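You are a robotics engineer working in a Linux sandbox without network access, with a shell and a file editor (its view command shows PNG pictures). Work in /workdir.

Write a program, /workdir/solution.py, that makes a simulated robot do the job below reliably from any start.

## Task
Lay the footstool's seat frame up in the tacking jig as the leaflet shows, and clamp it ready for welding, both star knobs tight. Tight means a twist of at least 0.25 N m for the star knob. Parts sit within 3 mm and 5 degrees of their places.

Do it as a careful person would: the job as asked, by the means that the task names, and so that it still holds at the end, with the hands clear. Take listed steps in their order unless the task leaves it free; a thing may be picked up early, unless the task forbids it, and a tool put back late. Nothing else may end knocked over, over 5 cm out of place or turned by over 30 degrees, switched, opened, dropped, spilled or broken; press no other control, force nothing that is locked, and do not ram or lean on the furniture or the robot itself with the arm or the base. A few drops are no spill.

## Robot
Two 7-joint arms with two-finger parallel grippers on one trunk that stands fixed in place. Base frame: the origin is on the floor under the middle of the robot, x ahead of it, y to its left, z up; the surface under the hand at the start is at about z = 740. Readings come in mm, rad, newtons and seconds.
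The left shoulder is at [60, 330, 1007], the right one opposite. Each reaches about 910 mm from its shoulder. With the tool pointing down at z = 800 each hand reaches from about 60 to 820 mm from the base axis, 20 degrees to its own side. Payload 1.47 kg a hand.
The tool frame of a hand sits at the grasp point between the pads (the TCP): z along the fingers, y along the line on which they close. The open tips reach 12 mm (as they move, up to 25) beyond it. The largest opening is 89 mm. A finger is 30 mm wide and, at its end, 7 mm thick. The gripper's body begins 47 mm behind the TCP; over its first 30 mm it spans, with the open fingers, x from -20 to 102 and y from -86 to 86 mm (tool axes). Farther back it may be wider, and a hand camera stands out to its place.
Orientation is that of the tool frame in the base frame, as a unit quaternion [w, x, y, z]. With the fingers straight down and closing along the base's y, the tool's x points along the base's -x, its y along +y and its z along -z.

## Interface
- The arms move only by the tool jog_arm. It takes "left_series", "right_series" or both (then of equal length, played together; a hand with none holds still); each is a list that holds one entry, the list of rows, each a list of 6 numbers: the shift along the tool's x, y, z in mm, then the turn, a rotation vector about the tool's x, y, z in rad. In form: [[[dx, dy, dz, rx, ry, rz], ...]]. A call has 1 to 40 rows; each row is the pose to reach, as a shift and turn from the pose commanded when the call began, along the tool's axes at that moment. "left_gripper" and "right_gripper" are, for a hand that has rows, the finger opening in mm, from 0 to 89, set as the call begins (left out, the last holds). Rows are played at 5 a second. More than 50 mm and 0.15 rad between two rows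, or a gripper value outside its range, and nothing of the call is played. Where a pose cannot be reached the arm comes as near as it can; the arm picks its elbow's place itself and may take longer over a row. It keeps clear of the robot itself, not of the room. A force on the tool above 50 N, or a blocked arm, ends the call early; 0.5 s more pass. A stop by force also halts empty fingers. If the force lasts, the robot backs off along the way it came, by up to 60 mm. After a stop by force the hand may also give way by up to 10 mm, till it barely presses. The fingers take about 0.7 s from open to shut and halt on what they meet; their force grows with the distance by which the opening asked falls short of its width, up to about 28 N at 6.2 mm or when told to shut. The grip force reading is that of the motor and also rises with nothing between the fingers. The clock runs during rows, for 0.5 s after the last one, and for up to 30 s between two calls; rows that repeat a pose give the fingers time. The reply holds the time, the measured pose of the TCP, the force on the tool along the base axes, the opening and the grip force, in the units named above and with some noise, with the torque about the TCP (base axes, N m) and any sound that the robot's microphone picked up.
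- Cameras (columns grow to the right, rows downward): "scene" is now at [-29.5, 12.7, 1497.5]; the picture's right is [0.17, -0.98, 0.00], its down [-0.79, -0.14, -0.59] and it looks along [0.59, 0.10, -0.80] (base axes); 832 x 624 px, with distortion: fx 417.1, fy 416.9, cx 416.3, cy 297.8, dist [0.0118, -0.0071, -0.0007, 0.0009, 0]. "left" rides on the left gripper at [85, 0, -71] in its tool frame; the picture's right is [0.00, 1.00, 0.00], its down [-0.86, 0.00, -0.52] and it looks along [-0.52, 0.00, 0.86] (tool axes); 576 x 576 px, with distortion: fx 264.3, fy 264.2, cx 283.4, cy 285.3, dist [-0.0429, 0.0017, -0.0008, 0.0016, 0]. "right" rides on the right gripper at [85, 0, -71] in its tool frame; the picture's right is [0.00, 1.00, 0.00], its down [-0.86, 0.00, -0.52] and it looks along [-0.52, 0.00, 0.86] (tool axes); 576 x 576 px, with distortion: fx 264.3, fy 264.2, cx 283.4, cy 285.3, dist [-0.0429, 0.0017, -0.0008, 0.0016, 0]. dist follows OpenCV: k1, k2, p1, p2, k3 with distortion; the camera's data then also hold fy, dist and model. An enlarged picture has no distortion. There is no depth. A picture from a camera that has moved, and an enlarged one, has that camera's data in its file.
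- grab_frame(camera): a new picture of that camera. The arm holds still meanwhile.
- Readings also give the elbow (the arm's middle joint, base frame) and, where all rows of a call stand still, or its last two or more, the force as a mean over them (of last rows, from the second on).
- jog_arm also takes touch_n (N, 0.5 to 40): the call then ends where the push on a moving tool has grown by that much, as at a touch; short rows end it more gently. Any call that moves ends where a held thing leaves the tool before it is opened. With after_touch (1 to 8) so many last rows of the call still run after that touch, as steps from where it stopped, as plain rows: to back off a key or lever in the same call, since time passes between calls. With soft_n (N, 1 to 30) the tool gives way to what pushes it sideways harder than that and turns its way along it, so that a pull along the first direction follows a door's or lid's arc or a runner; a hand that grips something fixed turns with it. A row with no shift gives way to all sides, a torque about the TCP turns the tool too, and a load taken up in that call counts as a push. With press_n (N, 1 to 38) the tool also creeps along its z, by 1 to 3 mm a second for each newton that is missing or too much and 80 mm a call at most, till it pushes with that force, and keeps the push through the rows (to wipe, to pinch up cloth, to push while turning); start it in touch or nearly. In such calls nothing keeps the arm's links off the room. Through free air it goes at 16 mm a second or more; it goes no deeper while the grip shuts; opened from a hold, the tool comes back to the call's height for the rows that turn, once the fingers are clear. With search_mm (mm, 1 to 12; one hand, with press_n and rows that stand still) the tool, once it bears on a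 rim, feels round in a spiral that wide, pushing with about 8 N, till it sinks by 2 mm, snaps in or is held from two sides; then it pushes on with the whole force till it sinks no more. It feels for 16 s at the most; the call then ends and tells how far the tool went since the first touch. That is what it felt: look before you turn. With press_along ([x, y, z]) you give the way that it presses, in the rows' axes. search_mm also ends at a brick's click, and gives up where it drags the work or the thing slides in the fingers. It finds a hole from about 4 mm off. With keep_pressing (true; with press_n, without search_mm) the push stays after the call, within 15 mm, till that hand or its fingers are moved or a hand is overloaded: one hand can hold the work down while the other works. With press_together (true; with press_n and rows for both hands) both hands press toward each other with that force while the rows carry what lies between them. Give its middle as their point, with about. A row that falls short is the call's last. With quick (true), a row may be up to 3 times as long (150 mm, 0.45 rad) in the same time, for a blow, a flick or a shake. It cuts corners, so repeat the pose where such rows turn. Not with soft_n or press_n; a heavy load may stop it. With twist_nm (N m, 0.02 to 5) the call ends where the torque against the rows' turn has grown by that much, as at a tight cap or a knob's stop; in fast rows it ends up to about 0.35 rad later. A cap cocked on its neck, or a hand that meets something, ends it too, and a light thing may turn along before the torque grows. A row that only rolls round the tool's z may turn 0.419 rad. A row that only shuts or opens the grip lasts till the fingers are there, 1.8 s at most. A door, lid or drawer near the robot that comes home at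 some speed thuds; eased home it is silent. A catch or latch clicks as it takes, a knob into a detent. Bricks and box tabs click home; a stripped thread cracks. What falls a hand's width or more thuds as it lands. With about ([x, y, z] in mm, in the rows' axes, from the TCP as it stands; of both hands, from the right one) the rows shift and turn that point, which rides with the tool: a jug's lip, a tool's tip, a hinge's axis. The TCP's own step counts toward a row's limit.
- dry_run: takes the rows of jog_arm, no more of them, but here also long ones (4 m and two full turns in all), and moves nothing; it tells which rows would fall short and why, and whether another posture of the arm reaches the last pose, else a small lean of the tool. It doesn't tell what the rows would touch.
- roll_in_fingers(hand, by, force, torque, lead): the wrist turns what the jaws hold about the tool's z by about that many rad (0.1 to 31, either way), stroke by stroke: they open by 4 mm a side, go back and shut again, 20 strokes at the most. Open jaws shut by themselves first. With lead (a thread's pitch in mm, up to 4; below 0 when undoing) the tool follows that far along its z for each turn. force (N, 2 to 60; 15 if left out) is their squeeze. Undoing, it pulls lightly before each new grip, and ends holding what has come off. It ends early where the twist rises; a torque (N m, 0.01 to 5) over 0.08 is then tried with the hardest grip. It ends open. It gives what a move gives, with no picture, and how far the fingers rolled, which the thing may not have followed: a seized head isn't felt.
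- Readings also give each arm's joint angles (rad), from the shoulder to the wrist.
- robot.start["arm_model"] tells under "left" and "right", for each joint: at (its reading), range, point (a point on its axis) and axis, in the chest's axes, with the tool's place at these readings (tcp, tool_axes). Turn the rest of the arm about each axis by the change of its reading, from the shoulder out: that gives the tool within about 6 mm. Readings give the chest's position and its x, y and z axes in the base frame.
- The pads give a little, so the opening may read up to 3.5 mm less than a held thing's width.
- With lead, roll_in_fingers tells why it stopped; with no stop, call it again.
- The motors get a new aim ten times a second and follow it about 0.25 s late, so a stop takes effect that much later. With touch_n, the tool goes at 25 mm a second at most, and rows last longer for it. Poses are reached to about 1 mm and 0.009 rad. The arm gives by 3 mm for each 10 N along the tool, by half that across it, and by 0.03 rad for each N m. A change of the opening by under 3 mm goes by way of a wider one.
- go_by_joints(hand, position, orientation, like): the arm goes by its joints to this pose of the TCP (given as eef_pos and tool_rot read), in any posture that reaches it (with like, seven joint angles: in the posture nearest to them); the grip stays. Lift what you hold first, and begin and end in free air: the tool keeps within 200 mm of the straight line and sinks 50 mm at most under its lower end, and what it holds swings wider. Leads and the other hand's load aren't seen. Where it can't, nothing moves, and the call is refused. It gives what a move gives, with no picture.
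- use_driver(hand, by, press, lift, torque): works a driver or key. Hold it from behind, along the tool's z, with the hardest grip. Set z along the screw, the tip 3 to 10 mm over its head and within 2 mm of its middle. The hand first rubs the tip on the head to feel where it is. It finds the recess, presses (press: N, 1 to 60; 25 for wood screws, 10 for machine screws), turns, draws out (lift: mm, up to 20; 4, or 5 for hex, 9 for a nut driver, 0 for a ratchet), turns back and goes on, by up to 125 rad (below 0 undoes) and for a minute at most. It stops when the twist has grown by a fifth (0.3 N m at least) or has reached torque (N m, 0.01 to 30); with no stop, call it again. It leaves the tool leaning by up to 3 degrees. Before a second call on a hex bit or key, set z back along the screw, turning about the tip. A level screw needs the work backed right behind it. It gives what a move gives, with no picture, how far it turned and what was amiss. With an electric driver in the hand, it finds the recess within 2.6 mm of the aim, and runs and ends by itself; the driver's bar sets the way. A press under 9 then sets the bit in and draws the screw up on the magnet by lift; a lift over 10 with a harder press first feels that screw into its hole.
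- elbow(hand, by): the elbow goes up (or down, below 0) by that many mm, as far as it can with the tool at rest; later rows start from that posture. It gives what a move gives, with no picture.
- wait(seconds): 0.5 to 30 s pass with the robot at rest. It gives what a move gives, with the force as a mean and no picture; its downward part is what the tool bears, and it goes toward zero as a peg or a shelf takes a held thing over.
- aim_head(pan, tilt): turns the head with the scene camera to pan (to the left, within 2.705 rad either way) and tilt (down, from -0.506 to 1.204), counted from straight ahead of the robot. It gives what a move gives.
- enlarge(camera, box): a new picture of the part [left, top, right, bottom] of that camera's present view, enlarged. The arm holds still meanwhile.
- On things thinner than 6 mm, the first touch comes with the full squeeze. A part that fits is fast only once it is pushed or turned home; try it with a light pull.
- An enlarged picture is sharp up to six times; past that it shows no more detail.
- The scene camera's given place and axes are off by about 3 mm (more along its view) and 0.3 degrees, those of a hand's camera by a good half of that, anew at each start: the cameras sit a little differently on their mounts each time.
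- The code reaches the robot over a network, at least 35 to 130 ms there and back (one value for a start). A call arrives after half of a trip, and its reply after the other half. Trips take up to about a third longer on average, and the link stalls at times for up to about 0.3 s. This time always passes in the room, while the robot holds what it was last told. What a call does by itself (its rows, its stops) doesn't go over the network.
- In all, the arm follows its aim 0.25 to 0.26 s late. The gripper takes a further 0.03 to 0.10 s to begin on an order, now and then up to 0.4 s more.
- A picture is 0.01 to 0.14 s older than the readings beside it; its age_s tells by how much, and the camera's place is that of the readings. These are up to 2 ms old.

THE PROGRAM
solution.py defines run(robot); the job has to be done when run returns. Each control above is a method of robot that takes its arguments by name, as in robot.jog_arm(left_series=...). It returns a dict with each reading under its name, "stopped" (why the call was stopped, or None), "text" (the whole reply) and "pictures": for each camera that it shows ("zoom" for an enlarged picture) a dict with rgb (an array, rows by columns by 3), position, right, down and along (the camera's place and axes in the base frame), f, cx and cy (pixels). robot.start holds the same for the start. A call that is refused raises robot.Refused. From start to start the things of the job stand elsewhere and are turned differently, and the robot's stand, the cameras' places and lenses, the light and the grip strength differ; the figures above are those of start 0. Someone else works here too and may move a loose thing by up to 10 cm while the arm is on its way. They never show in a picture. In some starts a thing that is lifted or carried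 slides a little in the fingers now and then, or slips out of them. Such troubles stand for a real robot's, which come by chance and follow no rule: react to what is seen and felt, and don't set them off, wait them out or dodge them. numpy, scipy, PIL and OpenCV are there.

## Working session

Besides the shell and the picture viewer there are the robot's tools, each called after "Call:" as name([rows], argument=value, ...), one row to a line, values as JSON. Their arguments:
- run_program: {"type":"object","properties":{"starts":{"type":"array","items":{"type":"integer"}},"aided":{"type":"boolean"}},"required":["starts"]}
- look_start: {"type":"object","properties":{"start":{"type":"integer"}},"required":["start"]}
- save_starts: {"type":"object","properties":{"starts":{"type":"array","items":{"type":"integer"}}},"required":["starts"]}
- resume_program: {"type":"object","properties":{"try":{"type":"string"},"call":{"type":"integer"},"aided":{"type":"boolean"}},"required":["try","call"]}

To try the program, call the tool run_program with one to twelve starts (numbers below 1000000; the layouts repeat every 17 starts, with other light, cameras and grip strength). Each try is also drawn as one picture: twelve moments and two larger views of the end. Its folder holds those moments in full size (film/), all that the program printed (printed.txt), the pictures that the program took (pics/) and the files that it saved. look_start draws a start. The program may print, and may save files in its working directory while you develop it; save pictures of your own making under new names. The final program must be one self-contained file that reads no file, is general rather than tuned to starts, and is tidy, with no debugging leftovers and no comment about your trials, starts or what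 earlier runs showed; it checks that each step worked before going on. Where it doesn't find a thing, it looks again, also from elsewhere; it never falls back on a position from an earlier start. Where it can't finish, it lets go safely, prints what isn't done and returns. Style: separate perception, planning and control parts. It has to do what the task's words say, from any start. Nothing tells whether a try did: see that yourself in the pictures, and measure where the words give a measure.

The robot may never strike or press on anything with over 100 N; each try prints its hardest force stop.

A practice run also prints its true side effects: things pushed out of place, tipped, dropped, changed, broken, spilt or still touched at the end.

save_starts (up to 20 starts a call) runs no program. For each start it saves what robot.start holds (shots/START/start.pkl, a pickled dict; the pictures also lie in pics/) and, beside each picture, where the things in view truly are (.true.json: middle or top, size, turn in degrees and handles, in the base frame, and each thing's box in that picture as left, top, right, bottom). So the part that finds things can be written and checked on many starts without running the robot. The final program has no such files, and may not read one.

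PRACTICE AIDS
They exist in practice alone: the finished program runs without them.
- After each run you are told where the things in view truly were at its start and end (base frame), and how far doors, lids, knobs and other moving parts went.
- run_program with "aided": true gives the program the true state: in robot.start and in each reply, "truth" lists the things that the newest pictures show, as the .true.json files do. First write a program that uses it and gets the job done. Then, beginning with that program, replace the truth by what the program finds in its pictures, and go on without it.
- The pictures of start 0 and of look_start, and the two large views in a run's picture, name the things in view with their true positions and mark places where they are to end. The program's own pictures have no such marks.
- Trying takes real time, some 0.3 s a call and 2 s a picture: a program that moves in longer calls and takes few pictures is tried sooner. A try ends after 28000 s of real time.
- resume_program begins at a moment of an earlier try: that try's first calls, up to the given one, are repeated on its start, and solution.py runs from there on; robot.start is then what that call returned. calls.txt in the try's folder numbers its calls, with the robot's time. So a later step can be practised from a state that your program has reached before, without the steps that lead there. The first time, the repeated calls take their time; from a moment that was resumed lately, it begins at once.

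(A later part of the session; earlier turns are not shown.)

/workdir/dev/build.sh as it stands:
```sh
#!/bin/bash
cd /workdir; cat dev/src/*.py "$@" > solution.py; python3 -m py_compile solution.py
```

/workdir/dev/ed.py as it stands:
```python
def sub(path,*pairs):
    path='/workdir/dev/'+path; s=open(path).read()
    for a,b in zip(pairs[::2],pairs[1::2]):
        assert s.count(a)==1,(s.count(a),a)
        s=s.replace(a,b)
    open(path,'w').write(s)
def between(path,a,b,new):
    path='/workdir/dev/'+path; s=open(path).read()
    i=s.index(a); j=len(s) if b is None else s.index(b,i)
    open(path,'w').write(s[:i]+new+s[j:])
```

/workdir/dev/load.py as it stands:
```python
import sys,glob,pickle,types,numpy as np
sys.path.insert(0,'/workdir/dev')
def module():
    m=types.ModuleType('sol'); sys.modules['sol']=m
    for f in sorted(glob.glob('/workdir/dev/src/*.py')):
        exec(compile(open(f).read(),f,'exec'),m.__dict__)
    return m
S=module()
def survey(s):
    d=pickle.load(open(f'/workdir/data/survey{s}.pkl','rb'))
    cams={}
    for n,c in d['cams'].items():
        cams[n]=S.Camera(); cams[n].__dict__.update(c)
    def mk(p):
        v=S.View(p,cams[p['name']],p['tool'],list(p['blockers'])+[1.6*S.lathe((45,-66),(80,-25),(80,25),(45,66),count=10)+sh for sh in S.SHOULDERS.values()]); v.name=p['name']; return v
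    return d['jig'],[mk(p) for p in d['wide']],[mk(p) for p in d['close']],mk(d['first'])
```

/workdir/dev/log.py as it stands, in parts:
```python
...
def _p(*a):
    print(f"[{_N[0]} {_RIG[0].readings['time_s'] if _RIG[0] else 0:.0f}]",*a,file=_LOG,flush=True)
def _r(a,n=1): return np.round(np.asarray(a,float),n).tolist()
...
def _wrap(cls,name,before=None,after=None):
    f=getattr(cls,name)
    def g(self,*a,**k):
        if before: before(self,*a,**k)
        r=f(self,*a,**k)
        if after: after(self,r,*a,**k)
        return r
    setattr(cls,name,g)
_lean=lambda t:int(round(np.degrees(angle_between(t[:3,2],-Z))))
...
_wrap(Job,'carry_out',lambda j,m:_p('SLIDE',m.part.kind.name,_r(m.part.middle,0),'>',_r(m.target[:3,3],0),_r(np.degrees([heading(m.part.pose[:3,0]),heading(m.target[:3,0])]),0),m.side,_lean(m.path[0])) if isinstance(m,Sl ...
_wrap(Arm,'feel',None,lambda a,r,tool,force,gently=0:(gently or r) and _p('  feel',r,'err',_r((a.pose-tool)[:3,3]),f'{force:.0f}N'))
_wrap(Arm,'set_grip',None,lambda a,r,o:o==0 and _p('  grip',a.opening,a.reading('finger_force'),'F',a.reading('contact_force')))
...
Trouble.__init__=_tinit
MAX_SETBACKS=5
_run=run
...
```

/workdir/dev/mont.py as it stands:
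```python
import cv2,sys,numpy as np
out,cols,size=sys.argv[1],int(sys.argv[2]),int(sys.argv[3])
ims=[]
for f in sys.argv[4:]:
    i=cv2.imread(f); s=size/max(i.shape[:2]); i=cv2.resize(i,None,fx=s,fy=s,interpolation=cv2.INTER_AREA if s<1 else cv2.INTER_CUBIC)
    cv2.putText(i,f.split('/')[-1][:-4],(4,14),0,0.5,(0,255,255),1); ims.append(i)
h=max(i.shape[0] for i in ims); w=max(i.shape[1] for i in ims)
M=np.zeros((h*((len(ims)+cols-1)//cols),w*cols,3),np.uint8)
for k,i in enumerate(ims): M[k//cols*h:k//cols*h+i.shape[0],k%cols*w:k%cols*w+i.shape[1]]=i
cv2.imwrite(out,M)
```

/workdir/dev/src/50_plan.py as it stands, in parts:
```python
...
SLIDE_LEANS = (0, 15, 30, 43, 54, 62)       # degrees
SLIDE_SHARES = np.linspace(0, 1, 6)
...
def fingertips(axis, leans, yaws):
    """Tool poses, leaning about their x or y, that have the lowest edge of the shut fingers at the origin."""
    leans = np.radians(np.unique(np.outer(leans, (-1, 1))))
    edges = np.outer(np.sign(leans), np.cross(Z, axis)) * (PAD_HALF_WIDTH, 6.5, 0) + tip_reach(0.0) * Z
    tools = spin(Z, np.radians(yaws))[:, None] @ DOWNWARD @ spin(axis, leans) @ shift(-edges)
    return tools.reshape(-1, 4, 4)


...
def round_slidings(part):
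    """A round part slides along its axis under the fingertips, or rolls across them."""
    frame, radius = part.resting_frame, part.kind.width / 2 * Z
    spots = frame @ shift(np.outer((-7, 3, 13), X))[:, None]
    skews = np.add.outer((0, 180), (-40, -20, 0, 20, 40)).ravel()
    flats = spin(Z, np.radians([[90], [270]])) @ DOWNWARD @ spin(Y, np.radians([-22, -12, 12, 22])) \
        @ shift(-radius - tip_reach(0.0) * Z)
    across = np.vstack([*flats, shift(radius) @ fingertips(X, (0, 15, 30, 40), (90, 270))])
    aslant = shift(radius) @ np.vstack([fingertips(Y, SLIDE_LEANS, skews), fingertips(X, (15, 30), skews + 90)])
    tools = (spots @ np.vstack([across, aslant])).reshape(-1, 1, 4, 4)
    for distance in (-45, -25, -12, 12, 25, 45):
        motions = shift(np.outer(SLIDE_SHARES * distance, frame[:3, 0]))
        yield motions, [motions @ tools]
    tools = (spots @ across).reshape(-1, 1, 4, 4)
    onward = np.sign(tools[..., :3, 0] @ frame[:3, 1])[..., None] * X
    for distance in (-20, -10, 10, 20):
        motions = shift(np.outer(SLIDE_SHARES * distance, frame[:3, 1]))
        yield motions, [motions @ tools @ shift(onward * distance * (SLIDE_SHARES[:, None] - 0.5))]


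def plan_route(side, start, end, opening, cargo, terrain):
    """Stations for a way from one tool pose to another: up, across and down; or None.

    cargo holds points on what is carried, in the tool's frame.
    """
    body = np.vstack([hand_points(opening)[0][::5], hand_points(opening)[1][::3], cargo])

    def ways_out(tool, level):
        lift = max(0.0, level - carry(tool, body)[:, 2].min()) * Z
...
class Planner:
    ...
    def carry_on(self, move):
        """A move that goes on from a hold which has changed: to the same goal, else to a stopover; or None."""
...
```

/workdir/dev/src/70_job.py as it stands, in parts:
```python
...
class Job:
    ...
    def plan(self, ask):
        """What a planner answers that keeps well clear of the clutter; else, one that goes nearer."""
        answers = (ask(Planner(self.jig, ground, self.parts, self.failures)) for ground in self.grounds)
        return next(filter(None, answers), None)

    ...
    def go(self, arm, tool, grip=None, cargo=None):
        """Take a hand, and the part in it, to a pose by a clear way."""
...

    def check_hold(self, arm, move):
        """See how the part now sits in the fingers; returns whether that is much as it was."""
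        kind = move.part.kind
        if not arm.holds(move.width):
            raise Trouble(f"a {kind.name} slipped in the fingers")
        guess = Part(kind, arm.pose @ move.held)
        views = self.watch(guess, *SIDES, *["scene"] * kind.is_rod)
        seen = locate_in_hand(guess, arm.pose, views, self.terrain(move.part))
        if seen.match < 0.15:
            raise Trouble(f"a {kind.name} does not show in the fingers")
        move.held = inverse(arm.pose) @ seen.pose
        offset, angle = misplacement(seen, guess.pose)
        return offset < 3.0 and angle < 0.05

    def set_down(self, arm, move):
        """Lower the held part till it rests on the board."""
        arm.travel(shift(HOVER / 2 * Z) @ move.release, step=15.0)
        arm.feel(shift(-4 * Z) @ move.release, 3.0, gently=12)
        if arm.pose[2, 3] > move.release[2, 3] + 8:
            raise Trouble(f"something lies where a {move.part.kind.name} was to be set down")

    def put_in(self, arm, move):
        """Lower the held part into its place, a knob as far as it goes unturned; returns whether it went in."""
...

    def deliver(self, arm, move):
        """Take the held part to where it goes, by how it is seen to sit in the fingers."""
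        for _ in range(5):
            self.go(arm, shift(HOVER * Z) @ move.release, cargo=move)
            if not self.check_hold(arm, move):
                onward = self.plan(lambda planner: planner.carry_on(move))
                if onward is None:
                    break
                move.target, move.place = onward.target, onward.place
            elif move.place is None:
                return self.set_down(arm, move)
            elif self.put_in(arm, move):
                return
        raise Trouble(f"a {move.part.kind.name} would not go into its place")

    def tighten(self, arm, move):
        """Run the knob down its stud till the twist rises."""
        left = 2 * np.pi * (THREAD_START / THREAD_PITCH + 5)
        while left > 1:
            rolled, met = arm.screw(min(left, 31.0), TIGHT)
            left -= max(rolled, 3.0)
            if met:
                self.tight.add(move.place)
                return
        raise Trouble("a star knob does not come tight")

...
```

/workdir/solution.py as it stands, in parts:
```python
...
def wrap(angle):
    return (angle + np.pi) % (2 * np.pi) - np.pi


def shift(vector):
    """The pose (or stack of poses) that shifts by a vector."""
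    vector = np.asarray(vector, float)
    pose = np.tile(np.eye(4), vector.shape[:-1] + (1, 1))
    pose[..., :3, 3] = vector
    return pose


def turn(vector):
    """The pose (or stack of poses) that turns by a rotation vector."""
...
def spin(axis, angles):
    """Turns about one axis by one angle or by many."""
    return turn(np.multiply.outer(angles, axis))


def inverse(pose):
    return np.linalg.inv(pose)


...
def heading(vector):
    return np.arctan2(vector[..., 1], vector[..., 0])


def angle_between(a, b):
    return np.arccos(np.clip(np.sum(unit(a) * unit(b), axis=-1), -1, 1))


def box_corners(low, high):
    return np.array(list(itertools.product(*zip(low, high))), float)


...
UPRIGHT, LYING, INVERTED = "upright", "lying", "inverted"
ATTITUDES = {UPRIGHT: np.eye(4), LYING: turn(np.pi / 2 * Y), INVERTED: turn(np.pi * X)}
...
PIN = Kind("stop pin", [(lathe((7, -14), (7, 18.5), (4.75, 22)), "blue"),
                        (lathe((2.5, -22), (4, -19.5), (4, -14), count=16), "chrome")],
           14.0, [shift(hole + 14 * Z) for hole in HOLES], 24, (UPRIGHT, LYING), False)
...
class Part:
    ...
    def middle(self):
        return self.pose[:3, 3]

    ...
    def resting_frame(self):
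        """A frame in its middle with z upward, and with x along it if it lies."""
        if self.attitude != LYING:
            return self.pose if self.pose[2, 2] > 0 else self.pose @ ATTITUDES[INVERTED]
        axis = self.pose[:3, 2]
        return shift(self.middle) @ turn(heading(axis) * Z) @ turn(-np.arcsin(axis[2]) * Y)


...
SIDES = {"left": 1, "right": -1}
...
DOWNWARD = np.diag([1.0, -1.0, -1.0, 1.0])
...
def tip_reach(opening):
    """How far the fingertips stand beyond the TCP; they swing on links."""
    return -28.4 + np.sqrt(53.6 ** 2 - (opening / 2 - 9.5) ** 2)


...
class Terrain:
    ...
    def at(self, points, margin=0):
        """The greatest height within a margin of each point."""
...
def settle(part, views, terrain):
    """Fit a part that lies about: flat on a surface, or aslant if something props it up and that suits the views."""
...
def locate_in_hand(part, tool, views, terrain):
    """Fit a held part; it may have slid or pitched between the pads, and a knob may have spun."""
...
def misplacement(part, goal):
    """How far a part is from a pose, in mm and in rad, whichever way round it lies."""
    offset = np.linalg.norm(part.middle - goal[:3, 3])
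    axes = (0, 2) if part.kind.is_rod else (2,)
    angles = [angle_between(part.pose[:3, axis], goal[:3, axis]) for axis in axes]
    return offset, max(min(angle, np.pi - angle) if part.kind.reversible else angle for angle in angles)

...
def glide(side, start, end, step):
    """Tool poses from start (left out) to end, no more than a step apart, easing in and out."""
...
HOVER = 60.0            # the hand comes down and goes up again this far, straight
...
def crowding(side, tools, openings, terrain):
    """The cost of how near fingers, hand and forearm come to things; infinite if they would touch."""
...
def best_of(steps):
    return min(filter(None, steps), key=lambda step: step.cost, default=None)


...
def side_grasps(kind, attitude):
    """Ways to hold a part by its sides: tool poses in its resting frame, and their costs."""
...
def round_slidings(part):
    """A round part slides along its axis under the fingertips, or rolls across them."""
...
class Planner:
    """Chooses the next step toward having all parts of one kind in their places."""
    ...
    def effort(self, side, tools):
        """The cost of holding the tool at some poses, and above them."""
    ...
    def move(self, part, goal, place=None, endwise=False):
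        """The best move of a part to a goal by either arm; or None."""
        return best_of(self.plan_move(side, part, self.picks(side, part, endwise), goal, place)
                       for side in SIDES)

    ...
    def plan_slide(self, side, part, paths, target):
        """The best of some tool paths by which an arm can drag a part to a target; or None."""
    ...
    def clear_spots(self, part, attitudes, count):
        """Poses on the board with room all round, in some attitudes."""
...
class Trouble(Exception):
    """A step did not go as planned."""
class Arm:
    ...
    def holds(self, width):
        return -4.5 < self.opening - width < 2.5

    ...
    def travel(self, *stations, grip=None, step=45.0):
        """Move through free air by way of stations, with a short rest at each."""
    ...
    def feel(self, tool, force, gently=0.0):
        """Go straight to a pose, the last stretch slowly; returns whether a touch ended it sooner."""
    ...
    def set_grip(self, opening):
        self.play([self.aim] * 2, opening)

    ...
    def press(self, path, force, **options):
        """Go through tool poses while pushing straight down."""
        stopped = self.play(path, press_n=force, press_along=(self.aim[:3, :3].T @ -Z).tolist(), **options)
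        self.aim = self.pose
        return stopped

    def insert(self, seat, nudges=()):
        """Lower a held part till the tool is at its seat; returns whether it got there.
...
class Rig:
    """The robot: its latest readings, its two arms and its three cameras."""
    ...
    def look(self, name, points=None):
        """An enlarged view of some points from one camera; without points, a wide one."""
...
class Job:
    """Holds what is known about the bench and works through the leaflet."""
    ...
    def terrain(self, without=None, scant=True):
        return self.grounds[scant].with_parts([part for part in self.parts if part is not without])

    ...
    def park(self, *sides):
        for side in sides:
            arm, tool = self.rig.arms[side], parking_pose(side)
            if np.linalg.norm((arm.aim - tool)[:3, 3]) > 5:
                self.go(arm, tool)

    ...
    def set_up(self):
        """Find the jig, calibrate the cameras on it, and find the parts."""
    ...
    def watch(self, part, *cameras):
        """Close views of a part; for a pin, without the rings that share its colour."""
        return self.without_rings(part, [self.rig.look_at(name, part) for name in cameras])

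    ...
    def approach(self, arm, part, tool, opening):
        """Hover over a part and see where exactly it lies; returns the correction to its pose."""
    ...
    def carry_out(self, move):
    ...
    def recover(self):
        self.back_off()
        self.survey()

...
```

```bash
cd /workdir/dev; cat > exp.py <<'EOF'


def run(robot):
    job=Job(Rig(robot)); job.set_up(); rig=job.rig; _QUIET[0]=True
    pin=min([p for p in job.parts if p.kind is PIN and p.attitude==LYING],key=lambda p:p.middle[0])
    def planner(): return Planner(job.jig,job.grounds[0],job.parts)
    def bring():
        for r in (45,30,0):
          for pose in planner().clear_spots(pin,spin(Z,np.array([np.pi,np.pi+.8,np.pi-.8,np.pi/2,-np.pi/2]))@ATTITUDES[LYING],25):
            if job.terrain(pin).at(pose[:3,3][None],r)[0]<752 and (m:=planner().move(pin,pose)): return job.carry_out(m)
    bring(); print('at',_r(pin.middle),_r(pin.pose[:3,2],2),[ (r,float(job.terrain(pin).at(pin.middle[None],r)[0])) for r in (25,35,45)])
    def see(arm,expect):
        views=[rig.look(n,pin.middle+box_corners((-70,-70,-7),(70,70,7))) for n in ('left','right','scene')]
        best=None
        for k in np.arange(-40,41,8):
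            for j in (-10,0,10):
                q=settle(Part(PIN,shift(expect.resting_frame[:3,:2]@(j,k))@expect.pose),views,job.terrain(pin))
                if best is None or q.match>best.match: best=q
        F=pin.resting_frame; d=(best.middle-pin.middle)@F[:3,:3]; a=np.degrees(wrap(heading(best.pose[:3,2])-heading(pin.pose[:3,2])))
        pin.pose=best.pose; return f'moved {_r(d)} turned {a:.0f} m{best.match:.2f}'
    def drag(name,along,across,lean,axis):
        F=pin.resting_frame; best=None
        for motions,(paths,) in round_slidings(pin):
            if np.abs(motions[-1][:3,3]@F[:3,:2]-(along,across)).max()<1:
                T=paths[:,0]; ok=(np.abs(np.degrees(angle_between(T[:,:3,2],-Z))-lean)<1)&(np.abs(T[:,2,axis])<.01)&(np.abs(T[:,:3,0]@F[:3,0])<.01)
                best=best_of(planner().plan_slide(side,pin,paths[ok],motions[-1]@pin.pose) for side in SIDES)
        if not best: print(name,'no pose'); return
        side=best.side; arm=rig.arms[side]; job.park(*(s for s in SIDES if s!=side))
        path=job.approach(arm,pin,best.pick,0.)@best.path
        hit=arm.feel(shift(-3*Z)@path[0],2.,gently=10); e0=(arm.pose-path[0])[:3,3]
        st=arm.press([arm.aim]*4+[r for a,b in zip(path,path[1:]) for r in glide(side,a,b,4.)],5.); e1=(arm.pose-path[-1])[:3,3]
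        arm.travel(shift(4*Z)@arm.aim,step=2.); arm.travel(shift(HOVER*Z)@arm.aim,step=15.)
        print(name,hit,_r(e0),_r(e1),st,see(arm,Part(PIN,best.target)))
    def grasp(name,lean,skew):
        best=None; G,C=side_grasps(PIN,LYING); ok=np.abs(np.degrees(angle_between(G[:,:3,2],-Z))-lean)<1; G,C=G[ok],C[ok]
        for side in SIDES:
          for sk in np.radians([skew,-skew]):
            opening=float(round(14*np.cos(sk)+44*abs(np.sin(sk))+5))
            T=pin.resting_frame@turn(sk*Z)@G; c=C*(1+6*abs(sk))+planner().effort(side,T)+crowding(side,T,(opening,14.),job.terrain(pin))
            if best is None or c.min()<best[0]: best=(c.min(),side,T[c.argmin()],opening,inverse(pin.resting_frame@G[c.argmin()])@pin.pose,sk,C[c.argmin()])
        c,side,tool,opening,held,sk,gc=best
        if not np.isfinite(c): print(name,'no pose'); return
        arm=rig.arms[side]; job.park(*(s for s in SIDES if s!=side))
        tool=job.approach(arm,pin,tool,opening)@tool
        hit=arm.feel(tool,3.); e0=(arm.pose-tool)[:3,3]; arm.set_grip(0.); w0=arm.opening
        arm.travel(shift(30*Z)@tool,step=15.); w1=arm.opening
        g=Part(PIN,arm.pose@held); s=locate_in_hand(g,arm.pose,job.watch(g,*SIDES),job.terrain(pin))
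        arm.feel(shift(-2*Z)@tool,3.,gently=8); arm.set_grip(w1+4.4); arm.travel(shift(HOVER*Z)@tool,step=15.)
        print(name,round(np.degrees(sk)),round(gc,2),hit,_r(e0),w0,w1,'hand',_r(s.middle-g.middle),_r(np.degrees(misplacement(s,g.pose)[1])),round(s.match,2),see(arm,Part(PIN,tool@held)))
    trials=[lambda:drag('axial face22',12,0,22,1),lambda:drag('axial face22',-25,0,22,1),lambda:drag('axial xlean30',12,0,30,0),
      lambda:drag('roll face22',0,10,22,1),lambda:drag('roll face22',0,-20,22,1),lambda:drag('roll xlean30',0,20,30,0),lambda:drag('roll xlean40',0,-10,40,0),
      lambda:grasp('skew15 lean0',0,15),lambda:grasp('skew30 lean0',0,30),lambda:grasp('skew30 lean20',20,30),lambda:grasp('skew15 lean40',40,15),lambda:grasp('skew30 lean40',40,30),lambda:grasp('skew30 lean55',55,30)]
    for t in trials:
        try: t()
        except Trouble as e:
            print('TROUBLE',e); job.recover(); _QUIET[0]=True
            pin=min([p for p in job.parts if p.kind is PIN and p.attitude==LYING],key=lambda p:p.middle[0])
EOF
bash build.sh dev/log.py dev/exp.py; cp ../solution.py /tmp/sol_exp.py; head -12 vload.py dbg.py
```

```text
==> vload.py <==
from dbg import *
import pickle,cv2,numpy as np
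K={k.name:k for k in S.LEAFLET_ORDER}
def vload(path):
    d=pickle.load(open(path,'rb')); cams={}
    for n,c in d['cams'].items():
        cams[n]=S.Camera(); cams[n].__dict__.update(c)
    vs=[]
    for p in d['views']:
        p=dict(p); p['rgb']=cv2.imdecode(p['rgb'],1); v=S.View(p,cams[p['name']],p['tool'],p['blockers']); v.name=p['name']; vs.append(v)
    d['views']=vs; d['parts']=[S.Part(K[n],p,1.0,pl) for n,p,pl in d['parts']]
    return d

==> dbg.py <==
from load import *
import cv2
def draw(part,views,terrain=None,reach=1.5,size=420,pad=14):
    ims=[]
    for v in views:
        px=v.project(S.carry(part.pose,part.kind.corners)); sc=v.pixels_per_mm(part.middle)
        lo,hi=px.min(0)-pad*sc,px.max(0)+pad*sc; w=(hi-lo).max(); o=(lo+hi)/2-w/2; k=size/w
        if (hi<0).any() or (lo>v.size).any() or not .3<sc<25: continue
        im=cv2.warpAffine(np.clip(v.colour*1.3,0,255).astype(np.uint8),np.array([[k,0,-k*o[0]],[0,k,-k*o[1]]]),(size,size),flags=cv2.INTER_CUBIC)
        e=S.find_edges(v,part,reach,terrain)
        if e is not None:
            for p,q,s in zip((v.project(e.points)-o)*k,(v.project(e.points+e.planes*e.gaps[:,None])-o)*k,e.strength):
```

Call:
run_program(starts=[6,14])

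```text
start 6: the program ran to its end; ended at 409 s after 225 calls; force stops 0; side effects: none; picture: runs/019_start6/film.png
truly, at the start (base frame, mm): blue stop pin middle [534.0, 349.0, 772.0], turned 79.0 degrees; blue stop pin middle [477.0, 446.0, 747.0], turned 174.0 degrees; blue stop pin middle [593.0, 249.0, 772.0], turned -140.0 degrees; blue stop pin middle [416.0, 295.0, 772.0], turned -178.0 degrees; long tube middle [555.0, 195.0, 760.0], turned 0.0 degrees; short tube middle [471.0, 248.0, 760.0], turned 0.0 degrees; red clamp bar middle [615.0, 305.0, 756.0], turned 0.0 degrees; long tube middle [555.0, -215.0, 760.0], turned 0.0 degrees; short tube middle [558.0, 437.0, 750.0], turned 5.0 degrees; red clamp bar middle [760.0, -329.0, 753.0], turned -12.0 degrees; thin tube middle [471.0, -268.0, 757.0], turned 0.0 degrees; thin tube middle [639.0, -268.0, 757.0], turned 0.0 degrees; thin tube middle [427.0, -80.0, 757.0], turned -90.0 degrees; round leg socket middle [363.0, -125.0, 761.0], turned -8.0 degrees; round leg socket middle [613.0, -309.0, 771.0], turned 59.0 degrees; round leg socket middle [474.0, -353.0, 771.0], turned 112.0 degrees
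truly, at the end (base frame, mm): blue stop pin middle [534.0, 349.0, 772.0], turned 79.0 degrees; blue stop pin middle [405.0, 63.0, 757.0], turned -134.0 degrees; blue stop pin middle [593.0, 249.0, 772.0], turned -140.0 degrees; blue stop pin middle [416.0, 295.0, 772.0], turned -178.0 degrees; long tube middle [555.0, 195.0, 760.0], turned 0.0 degrees; short tube middle [471.0, 248.0, 760.0], turned 0.0 degrees; red clamp bar middle [615.0, 305.0, 756.0], turned 0.0 degrees; long tube middle [555.0, -215.0, 760.0], turned 0.0 degrees; short tube middle [558.0, 437.0, 750.0], turned 5.0 degrees; red clamp bar middle [761.0, -329.0, 753.0], turned -12.0 degrees; thin tube middle [471.0, -268.0, 757.0], turned 0.0 degrees; thin tube middle [639.0, -268.0, 757.0], turned 0.0 degrees; thin tube middle [427.0, -80.0, 757.0], turned -90.0 degrees; round leg socket middle [363.0, -125.0, 761.0], turned -8.0 degrees; round leg socket middle [613.0, -309.0, 771.0], turned 59.0 degrees; round leg socket middle [474.0, -353.0, 771.0], turned 112.0 degrees
at [419.5, 50.1, 757.0] [-0.7, -0.71, -0.0] [(25, 750.0357055664062), (35, 750.0357055664062), (45, 750.0357055664062)]
axial face22 True [-0.2, 0.2, -0.4] [1.4, 0.1, -1.4] None moved [12.1, -3.5, -0.0] turned 1 m0.82
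axial face22 True [1.5, -0.2, -0.9] [0.7, -0.7, -1.1] None moved [-21.5, -1.9, -0.0] turned 0 m0.83
axial xlean30 True [-0.0, -1.1, -1.2] [1.4, 0.1, -1.1] None moved [10.0, -0.0, -0.0] turned 0 m0.93
roll face22 True [-2.2, -0.0, 0.4] [0.9, 0.0, -0.5] None moved [-1.3, 10.4, -0.0] turned 0 m0.79
roll face22 True [0.8, -0.7, -0.7] [-0.1, -0.9, -7.8] None moved [0.0, -39.4, -0.4] turned 0 m0.81
roll xlean30 True [-2.0, -1.6, -0.7] [-0.1, -0.6, -0.6] None moved [-2.8, 19.1, -0.0] turned -0 m0.95
roll xlean40 True [1.3, -0.9, -0.8] [1.0, -0.6, -0.7] None moved [0.4, -10.6, 0.1] turned 0 m0.66
skew15 lean0 15 0.1 False [2.4, 0.5, -0.3] 13.5 13.5 hand [-0.2, -0.3, 0.2] 0.1 0.74 moved [0.0, 1.2, 0.0] turned 15 m0.94
skew30 lean0 30 0.1 False [-0.3, -0.6, 0.8] 13.7 13.7 hand [-0.0, -3.9, -1.4] 0.9 0.79 moved [3.7, 2.0, -0.0] turned 30 m0.94
skew30 lean20 30 0.84 False [0.4, 0.6, -0.4] 13.8 13.8 hand [1.5, -2.4, 1.1] 0.1 0.92 moved [2.1, 2.1, 0.0] turned 31 m0.97
skew15 lean40 15 1.62 False [-0.9, 1.2, 0.4] 13.6 13.6 hand [-0.0, -0.0, -0.3] 0.0 0.87 moved [-1.3, -0.2, -0.1] turned 15 m0.91
skew30 lean40 no pose
skew30 lean55 no pose

start 14: the program ran to its end; ended at 254 s after 145 calls; force stops 0; side effects: none; picture: runs/019_start14/film.png
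truly, at the start (base frame, mm): blue stop pin middle [404.0, 141.0, 772.0], turned 109.0 degrees; blue stop pin middle [415.0, 437.0, 762.0], turned 37.0 degrees; blue stop pin middle [748.0, 175.0, 747.0], turned -91.0 degrees; blue stop pin middle [356.0, 337.0, 747.0], turned 90.0 degrees; long tube middle [555.0, 195.0, 760.0], turned 0.0 degrees; short tube middle [471.0, 248.0, 760.0], turned 0.0 degrees; red clamp bar middle [615.0, 305.0, 756.0], turned 0.0 degrees; long tube middle [555.0, -215.0, 760.0], turned 0.0 degrees; short tube middle [639.0, 248.0, 760.0], turned 0.0 degrees; red clamp bar middle [615.0, -325.0, 756.0], turned 0.0 degrees; thin tube middle [471.0, -268.0, 757.0], turned 0.0 degrees; thin tube middle [754.0, -331.0, 747.0], turned -106.0 degrees; thin tube middle [427.0, -80.0, 757.0], turned -90.0 degrees; round leg socket middle [684.0, -456.0, 761.0], turned -137.0 degrees; round leg socket middle [537.0, -422.0, 771.0], turned 171.0 degrees; round leg socket middle [617.0, -279.0, 771.0], turned -133.0 degrees
truly, at the end (base frame, mm): blue stop pin middle [404.0, 141.0, 772.0], turned 109.0 degrees; blue stop pin middle [415.0, 437.0, 762.0], turned 37.0 degrees; blue stop pin middle [748.0, 175.0, 747.0], turned -91.0 degrees; blue stop pin middle [427.0, 67.0, 757.0], turned -66.0 degrees; long tube middle [555.0, 195.0, 760.0], turned 0.0 degrees; short tube middle [471.0, 248.0, 760.0], turned 0.0 degrees; red clamp bar middle [615.0, 305.0, 756.0], turned 0.0 degrees; long tube middle [555.0, -215.0, 760.0], turned 0.0 degrees; short tube middle [639.0, 248.0, 760.0], turned 0.0 degrees; red clamp bar middle [615.0, -325.0, 756.0], turned 0.0 degrees; thin tube middle [471.0, -268.0, 757.0], turned 0.0 degrees;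 thin tube middle [754.0, -331.0, 747.0], turned -106.0 degrees; thin tube middle [427.0, -80.0, 757.0], turned -90.0 degrees; round leg socket middle [684.0, -456.0, 761.0], turned -137.0 degrees; round leg socket middle [537.0, -422.0, 771.0], turned 171.0 degrees; round leg socket middle [617.0, -279.0, 771.0], turned -133.0 degrees
at [420.6, 30.8, 757.0] [-1.0, -0.01, 0.0] [(25, 750.1682739257812), (35, 750.1682739257812), (45, 779.9885864257812)]
axial face22 True [-0.4, -0.7, -0.5] [1.7, -1.0, -0.8] None moved [11.0, -0.2, -0.0] turned -0 m0.77
axial face22 True [1.4, -0.3, -0.4] [-1.3, -0.8, -1.9] None moved [-21.8, -3.8, -0.0] turned 0 m0.77
axial xlean30 True [-0.3, -0.3, -1.5] [2.1, -0.0, -1.4] None moved [10.0, -1.2, -0.0] turned 0 m0.86
roll face22 True [0.6, -0.4, -0.4] [0.8, -0.9, -1.0] None moved [0.1, 8.6, -0.0] turned 0 m0.77
roll face22 True [-0.3, -0.8, -0.4] [0.6, -2.0, -7.7] None moved [-0.3, -38.6, 1.5] turned -0 m0.81
roll xlean30 no pose
roll xlean40 no pose
skew15 lean0 no pose
skew30 lean0 no pose
skew30 lean20 30 0.88 False [0.1, -1.5, 0.8] 14.3 14.1 hand [0.2, 0.0, -0.2] 0.1 -0.12 moved [-5.8, 0.3, 0.8] turned 24 m1.00
skew15 lean40 no pose
skew30 lean40 no pose
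skew30 lean55 no pose
```

```bash
cd /workdir/runs/019_start14; ls pics/*.png | tail -7; python3 ../../dev/mont.py /tmp/a.png 3 420 $(ls pics/*.png | tail -6)
```

```text
pics/154_zoom.png
pics/156_zoom.png
pics/164_zoom.png
pics/165_zoom.png
pics/169_zoom.png
pics/170_zoom.png
pics/171_zoom.png
```

View /tmp/a.png

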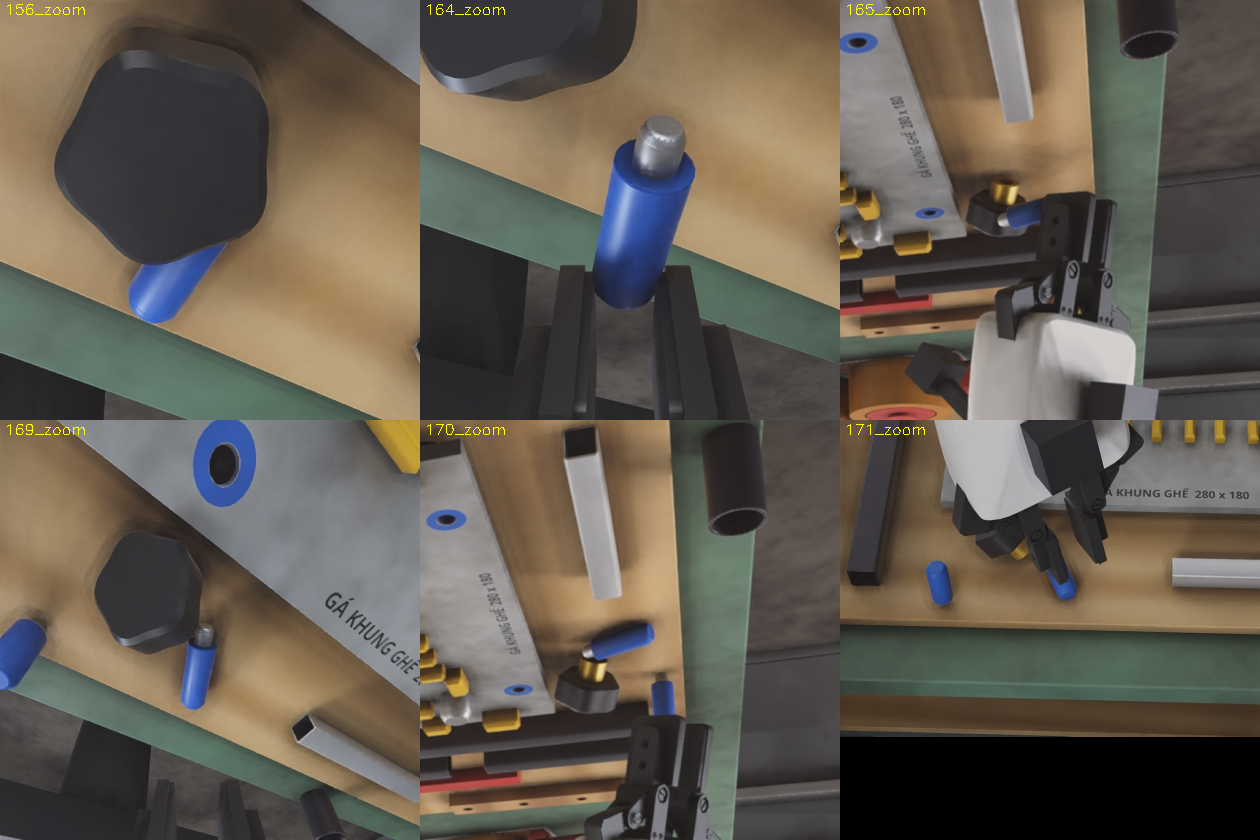

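```bash
cd /workdir/dev; cat > /tmp/e.py <<'EOF'
import sys; sys.path.insert(0,'/workdir/dev')
from ed import *
between('src/50_plan.py','    flats = spin(Z, np.radians([[90]','def plan_route','''    flats = spin(Z, np.radians([[90], [270]])) @ DOWNWARD @ spin(Y, np.radians([-22, -12, 12, 22])) \\
        @ shift(-radius - tip_reach(0.0) * Z)
    across = shift(radius) @ fingertips(X, (0, 15, 30, 40), (90, 270))
    aslant = shift(radius) @ np.vstack([fingertips(Y, SLIDE_LEANS, skews), fingertips(X, (15, 30), skews + 90)])
    for distance in (-45, -25, -12, 12, 25, 45):
        motions = shift(np.outer(SLIDE_SHARES * distance, frame[:3, 0]))
        yield motions, [motions @ (spots @ np.vstack([*flats, across, aslant])).reshape(-1, 1, 4, 4)]
    for distance in (-20, -10, 10, 20):
        motions = shift(np.outer(SLIDE_SHARES * distance, frame[:3, 1]))
        tools = (spots @ (across if abs(distance) > 10 else np.vstack([*flats, across]))).reshape(-1, 1, 4, 4)
        onward = np.sign(tools[..., :3, 0] @ frame[:3, 1])[..., None] * X
        yield motions, [motions @ tools @ shift(onward * distance * (SLIDE_SHARES[:, None] - 0.5))]


''')
between('src/70_job.py','    def check_hold(','    def set_down(','''    def check_hold(self, arm, move):
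        """The pose in which the part now sits in the fingers; None if it can't be made out."""
        kind = move.part.kind
        if not arm.holds(move.width):
            raise Trouble(f"a {kind.name} slipped in the fingers")
        guess = Part(kind, arm.pose @ move.held)
        views = self.watch(guess, *SIDES, *["scene"] * kind.is_rod)
        seen = locate_in_hand(guess, arm.pose, views, self.terrain(move.part))
        return inverse(arm.pose) @ seen.pose if seen.match > 0.15 else None

    def adapt(self, move, held):
        """Fit a move to the hold that was seen; returns whether a way was found."""
        offset, angle = misplacement(Part(move.part.kind, held), move.held)
        onward = replace(move, held=held)
        if offset > 3.0 or angle > 0.05:
            onward = self.plan(lambda planner: planner.carry_on(onward))
        if onward:
            move.held, move.target, move.place = held, onward.target, onward.place
        return bool(onward)

''')
between('src/70_job.py','    def deliver(','    def tighten(','''    def deliver(self, arm, move):
        """Take the held part to where it goes, by how it is seen to sit in the fingers."""
        for _ in range(5):
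            self.go(arm, shift(HOVER * Z) @ (release := move.release), cargo=move)
            held = self.check_hold(arm, move)
            if not (held is not None and self.adapt(move, held)) and move.place is not None:
                break
            if np.any(np.abs(move.release - release) > (0.05, 0.05, 0.05, 4.0)):
                continue
            if move.place is None:
                return self.set_down(arm, move)
            if self.put_in(arm, move):
                return
        raise Trouble(f"a {move.part.kind.name} would not go into its place")

''')
sub('log.py',"_wrap(Arm,'feel'","_wrap(Planner,'carry_on',None,lambda p,r,m:_p('  CARRY ON',r and (r.place,_r(r.target[:3,3],0),round(r.cost,1),_lean(r.release))))\n_wrap(Arm,'feel'","MAX_SETBACKS=5","MAX_SETBACKS=7")
EOF
python3 /tmp/e.py; bash build.sh dev/log.py; rm -rf ../runs/01[4-9]*/pics; python3 -m pyflakes ../solution.py 2>&1 | head
```

```text
python3.13: No module named pyflakes
```

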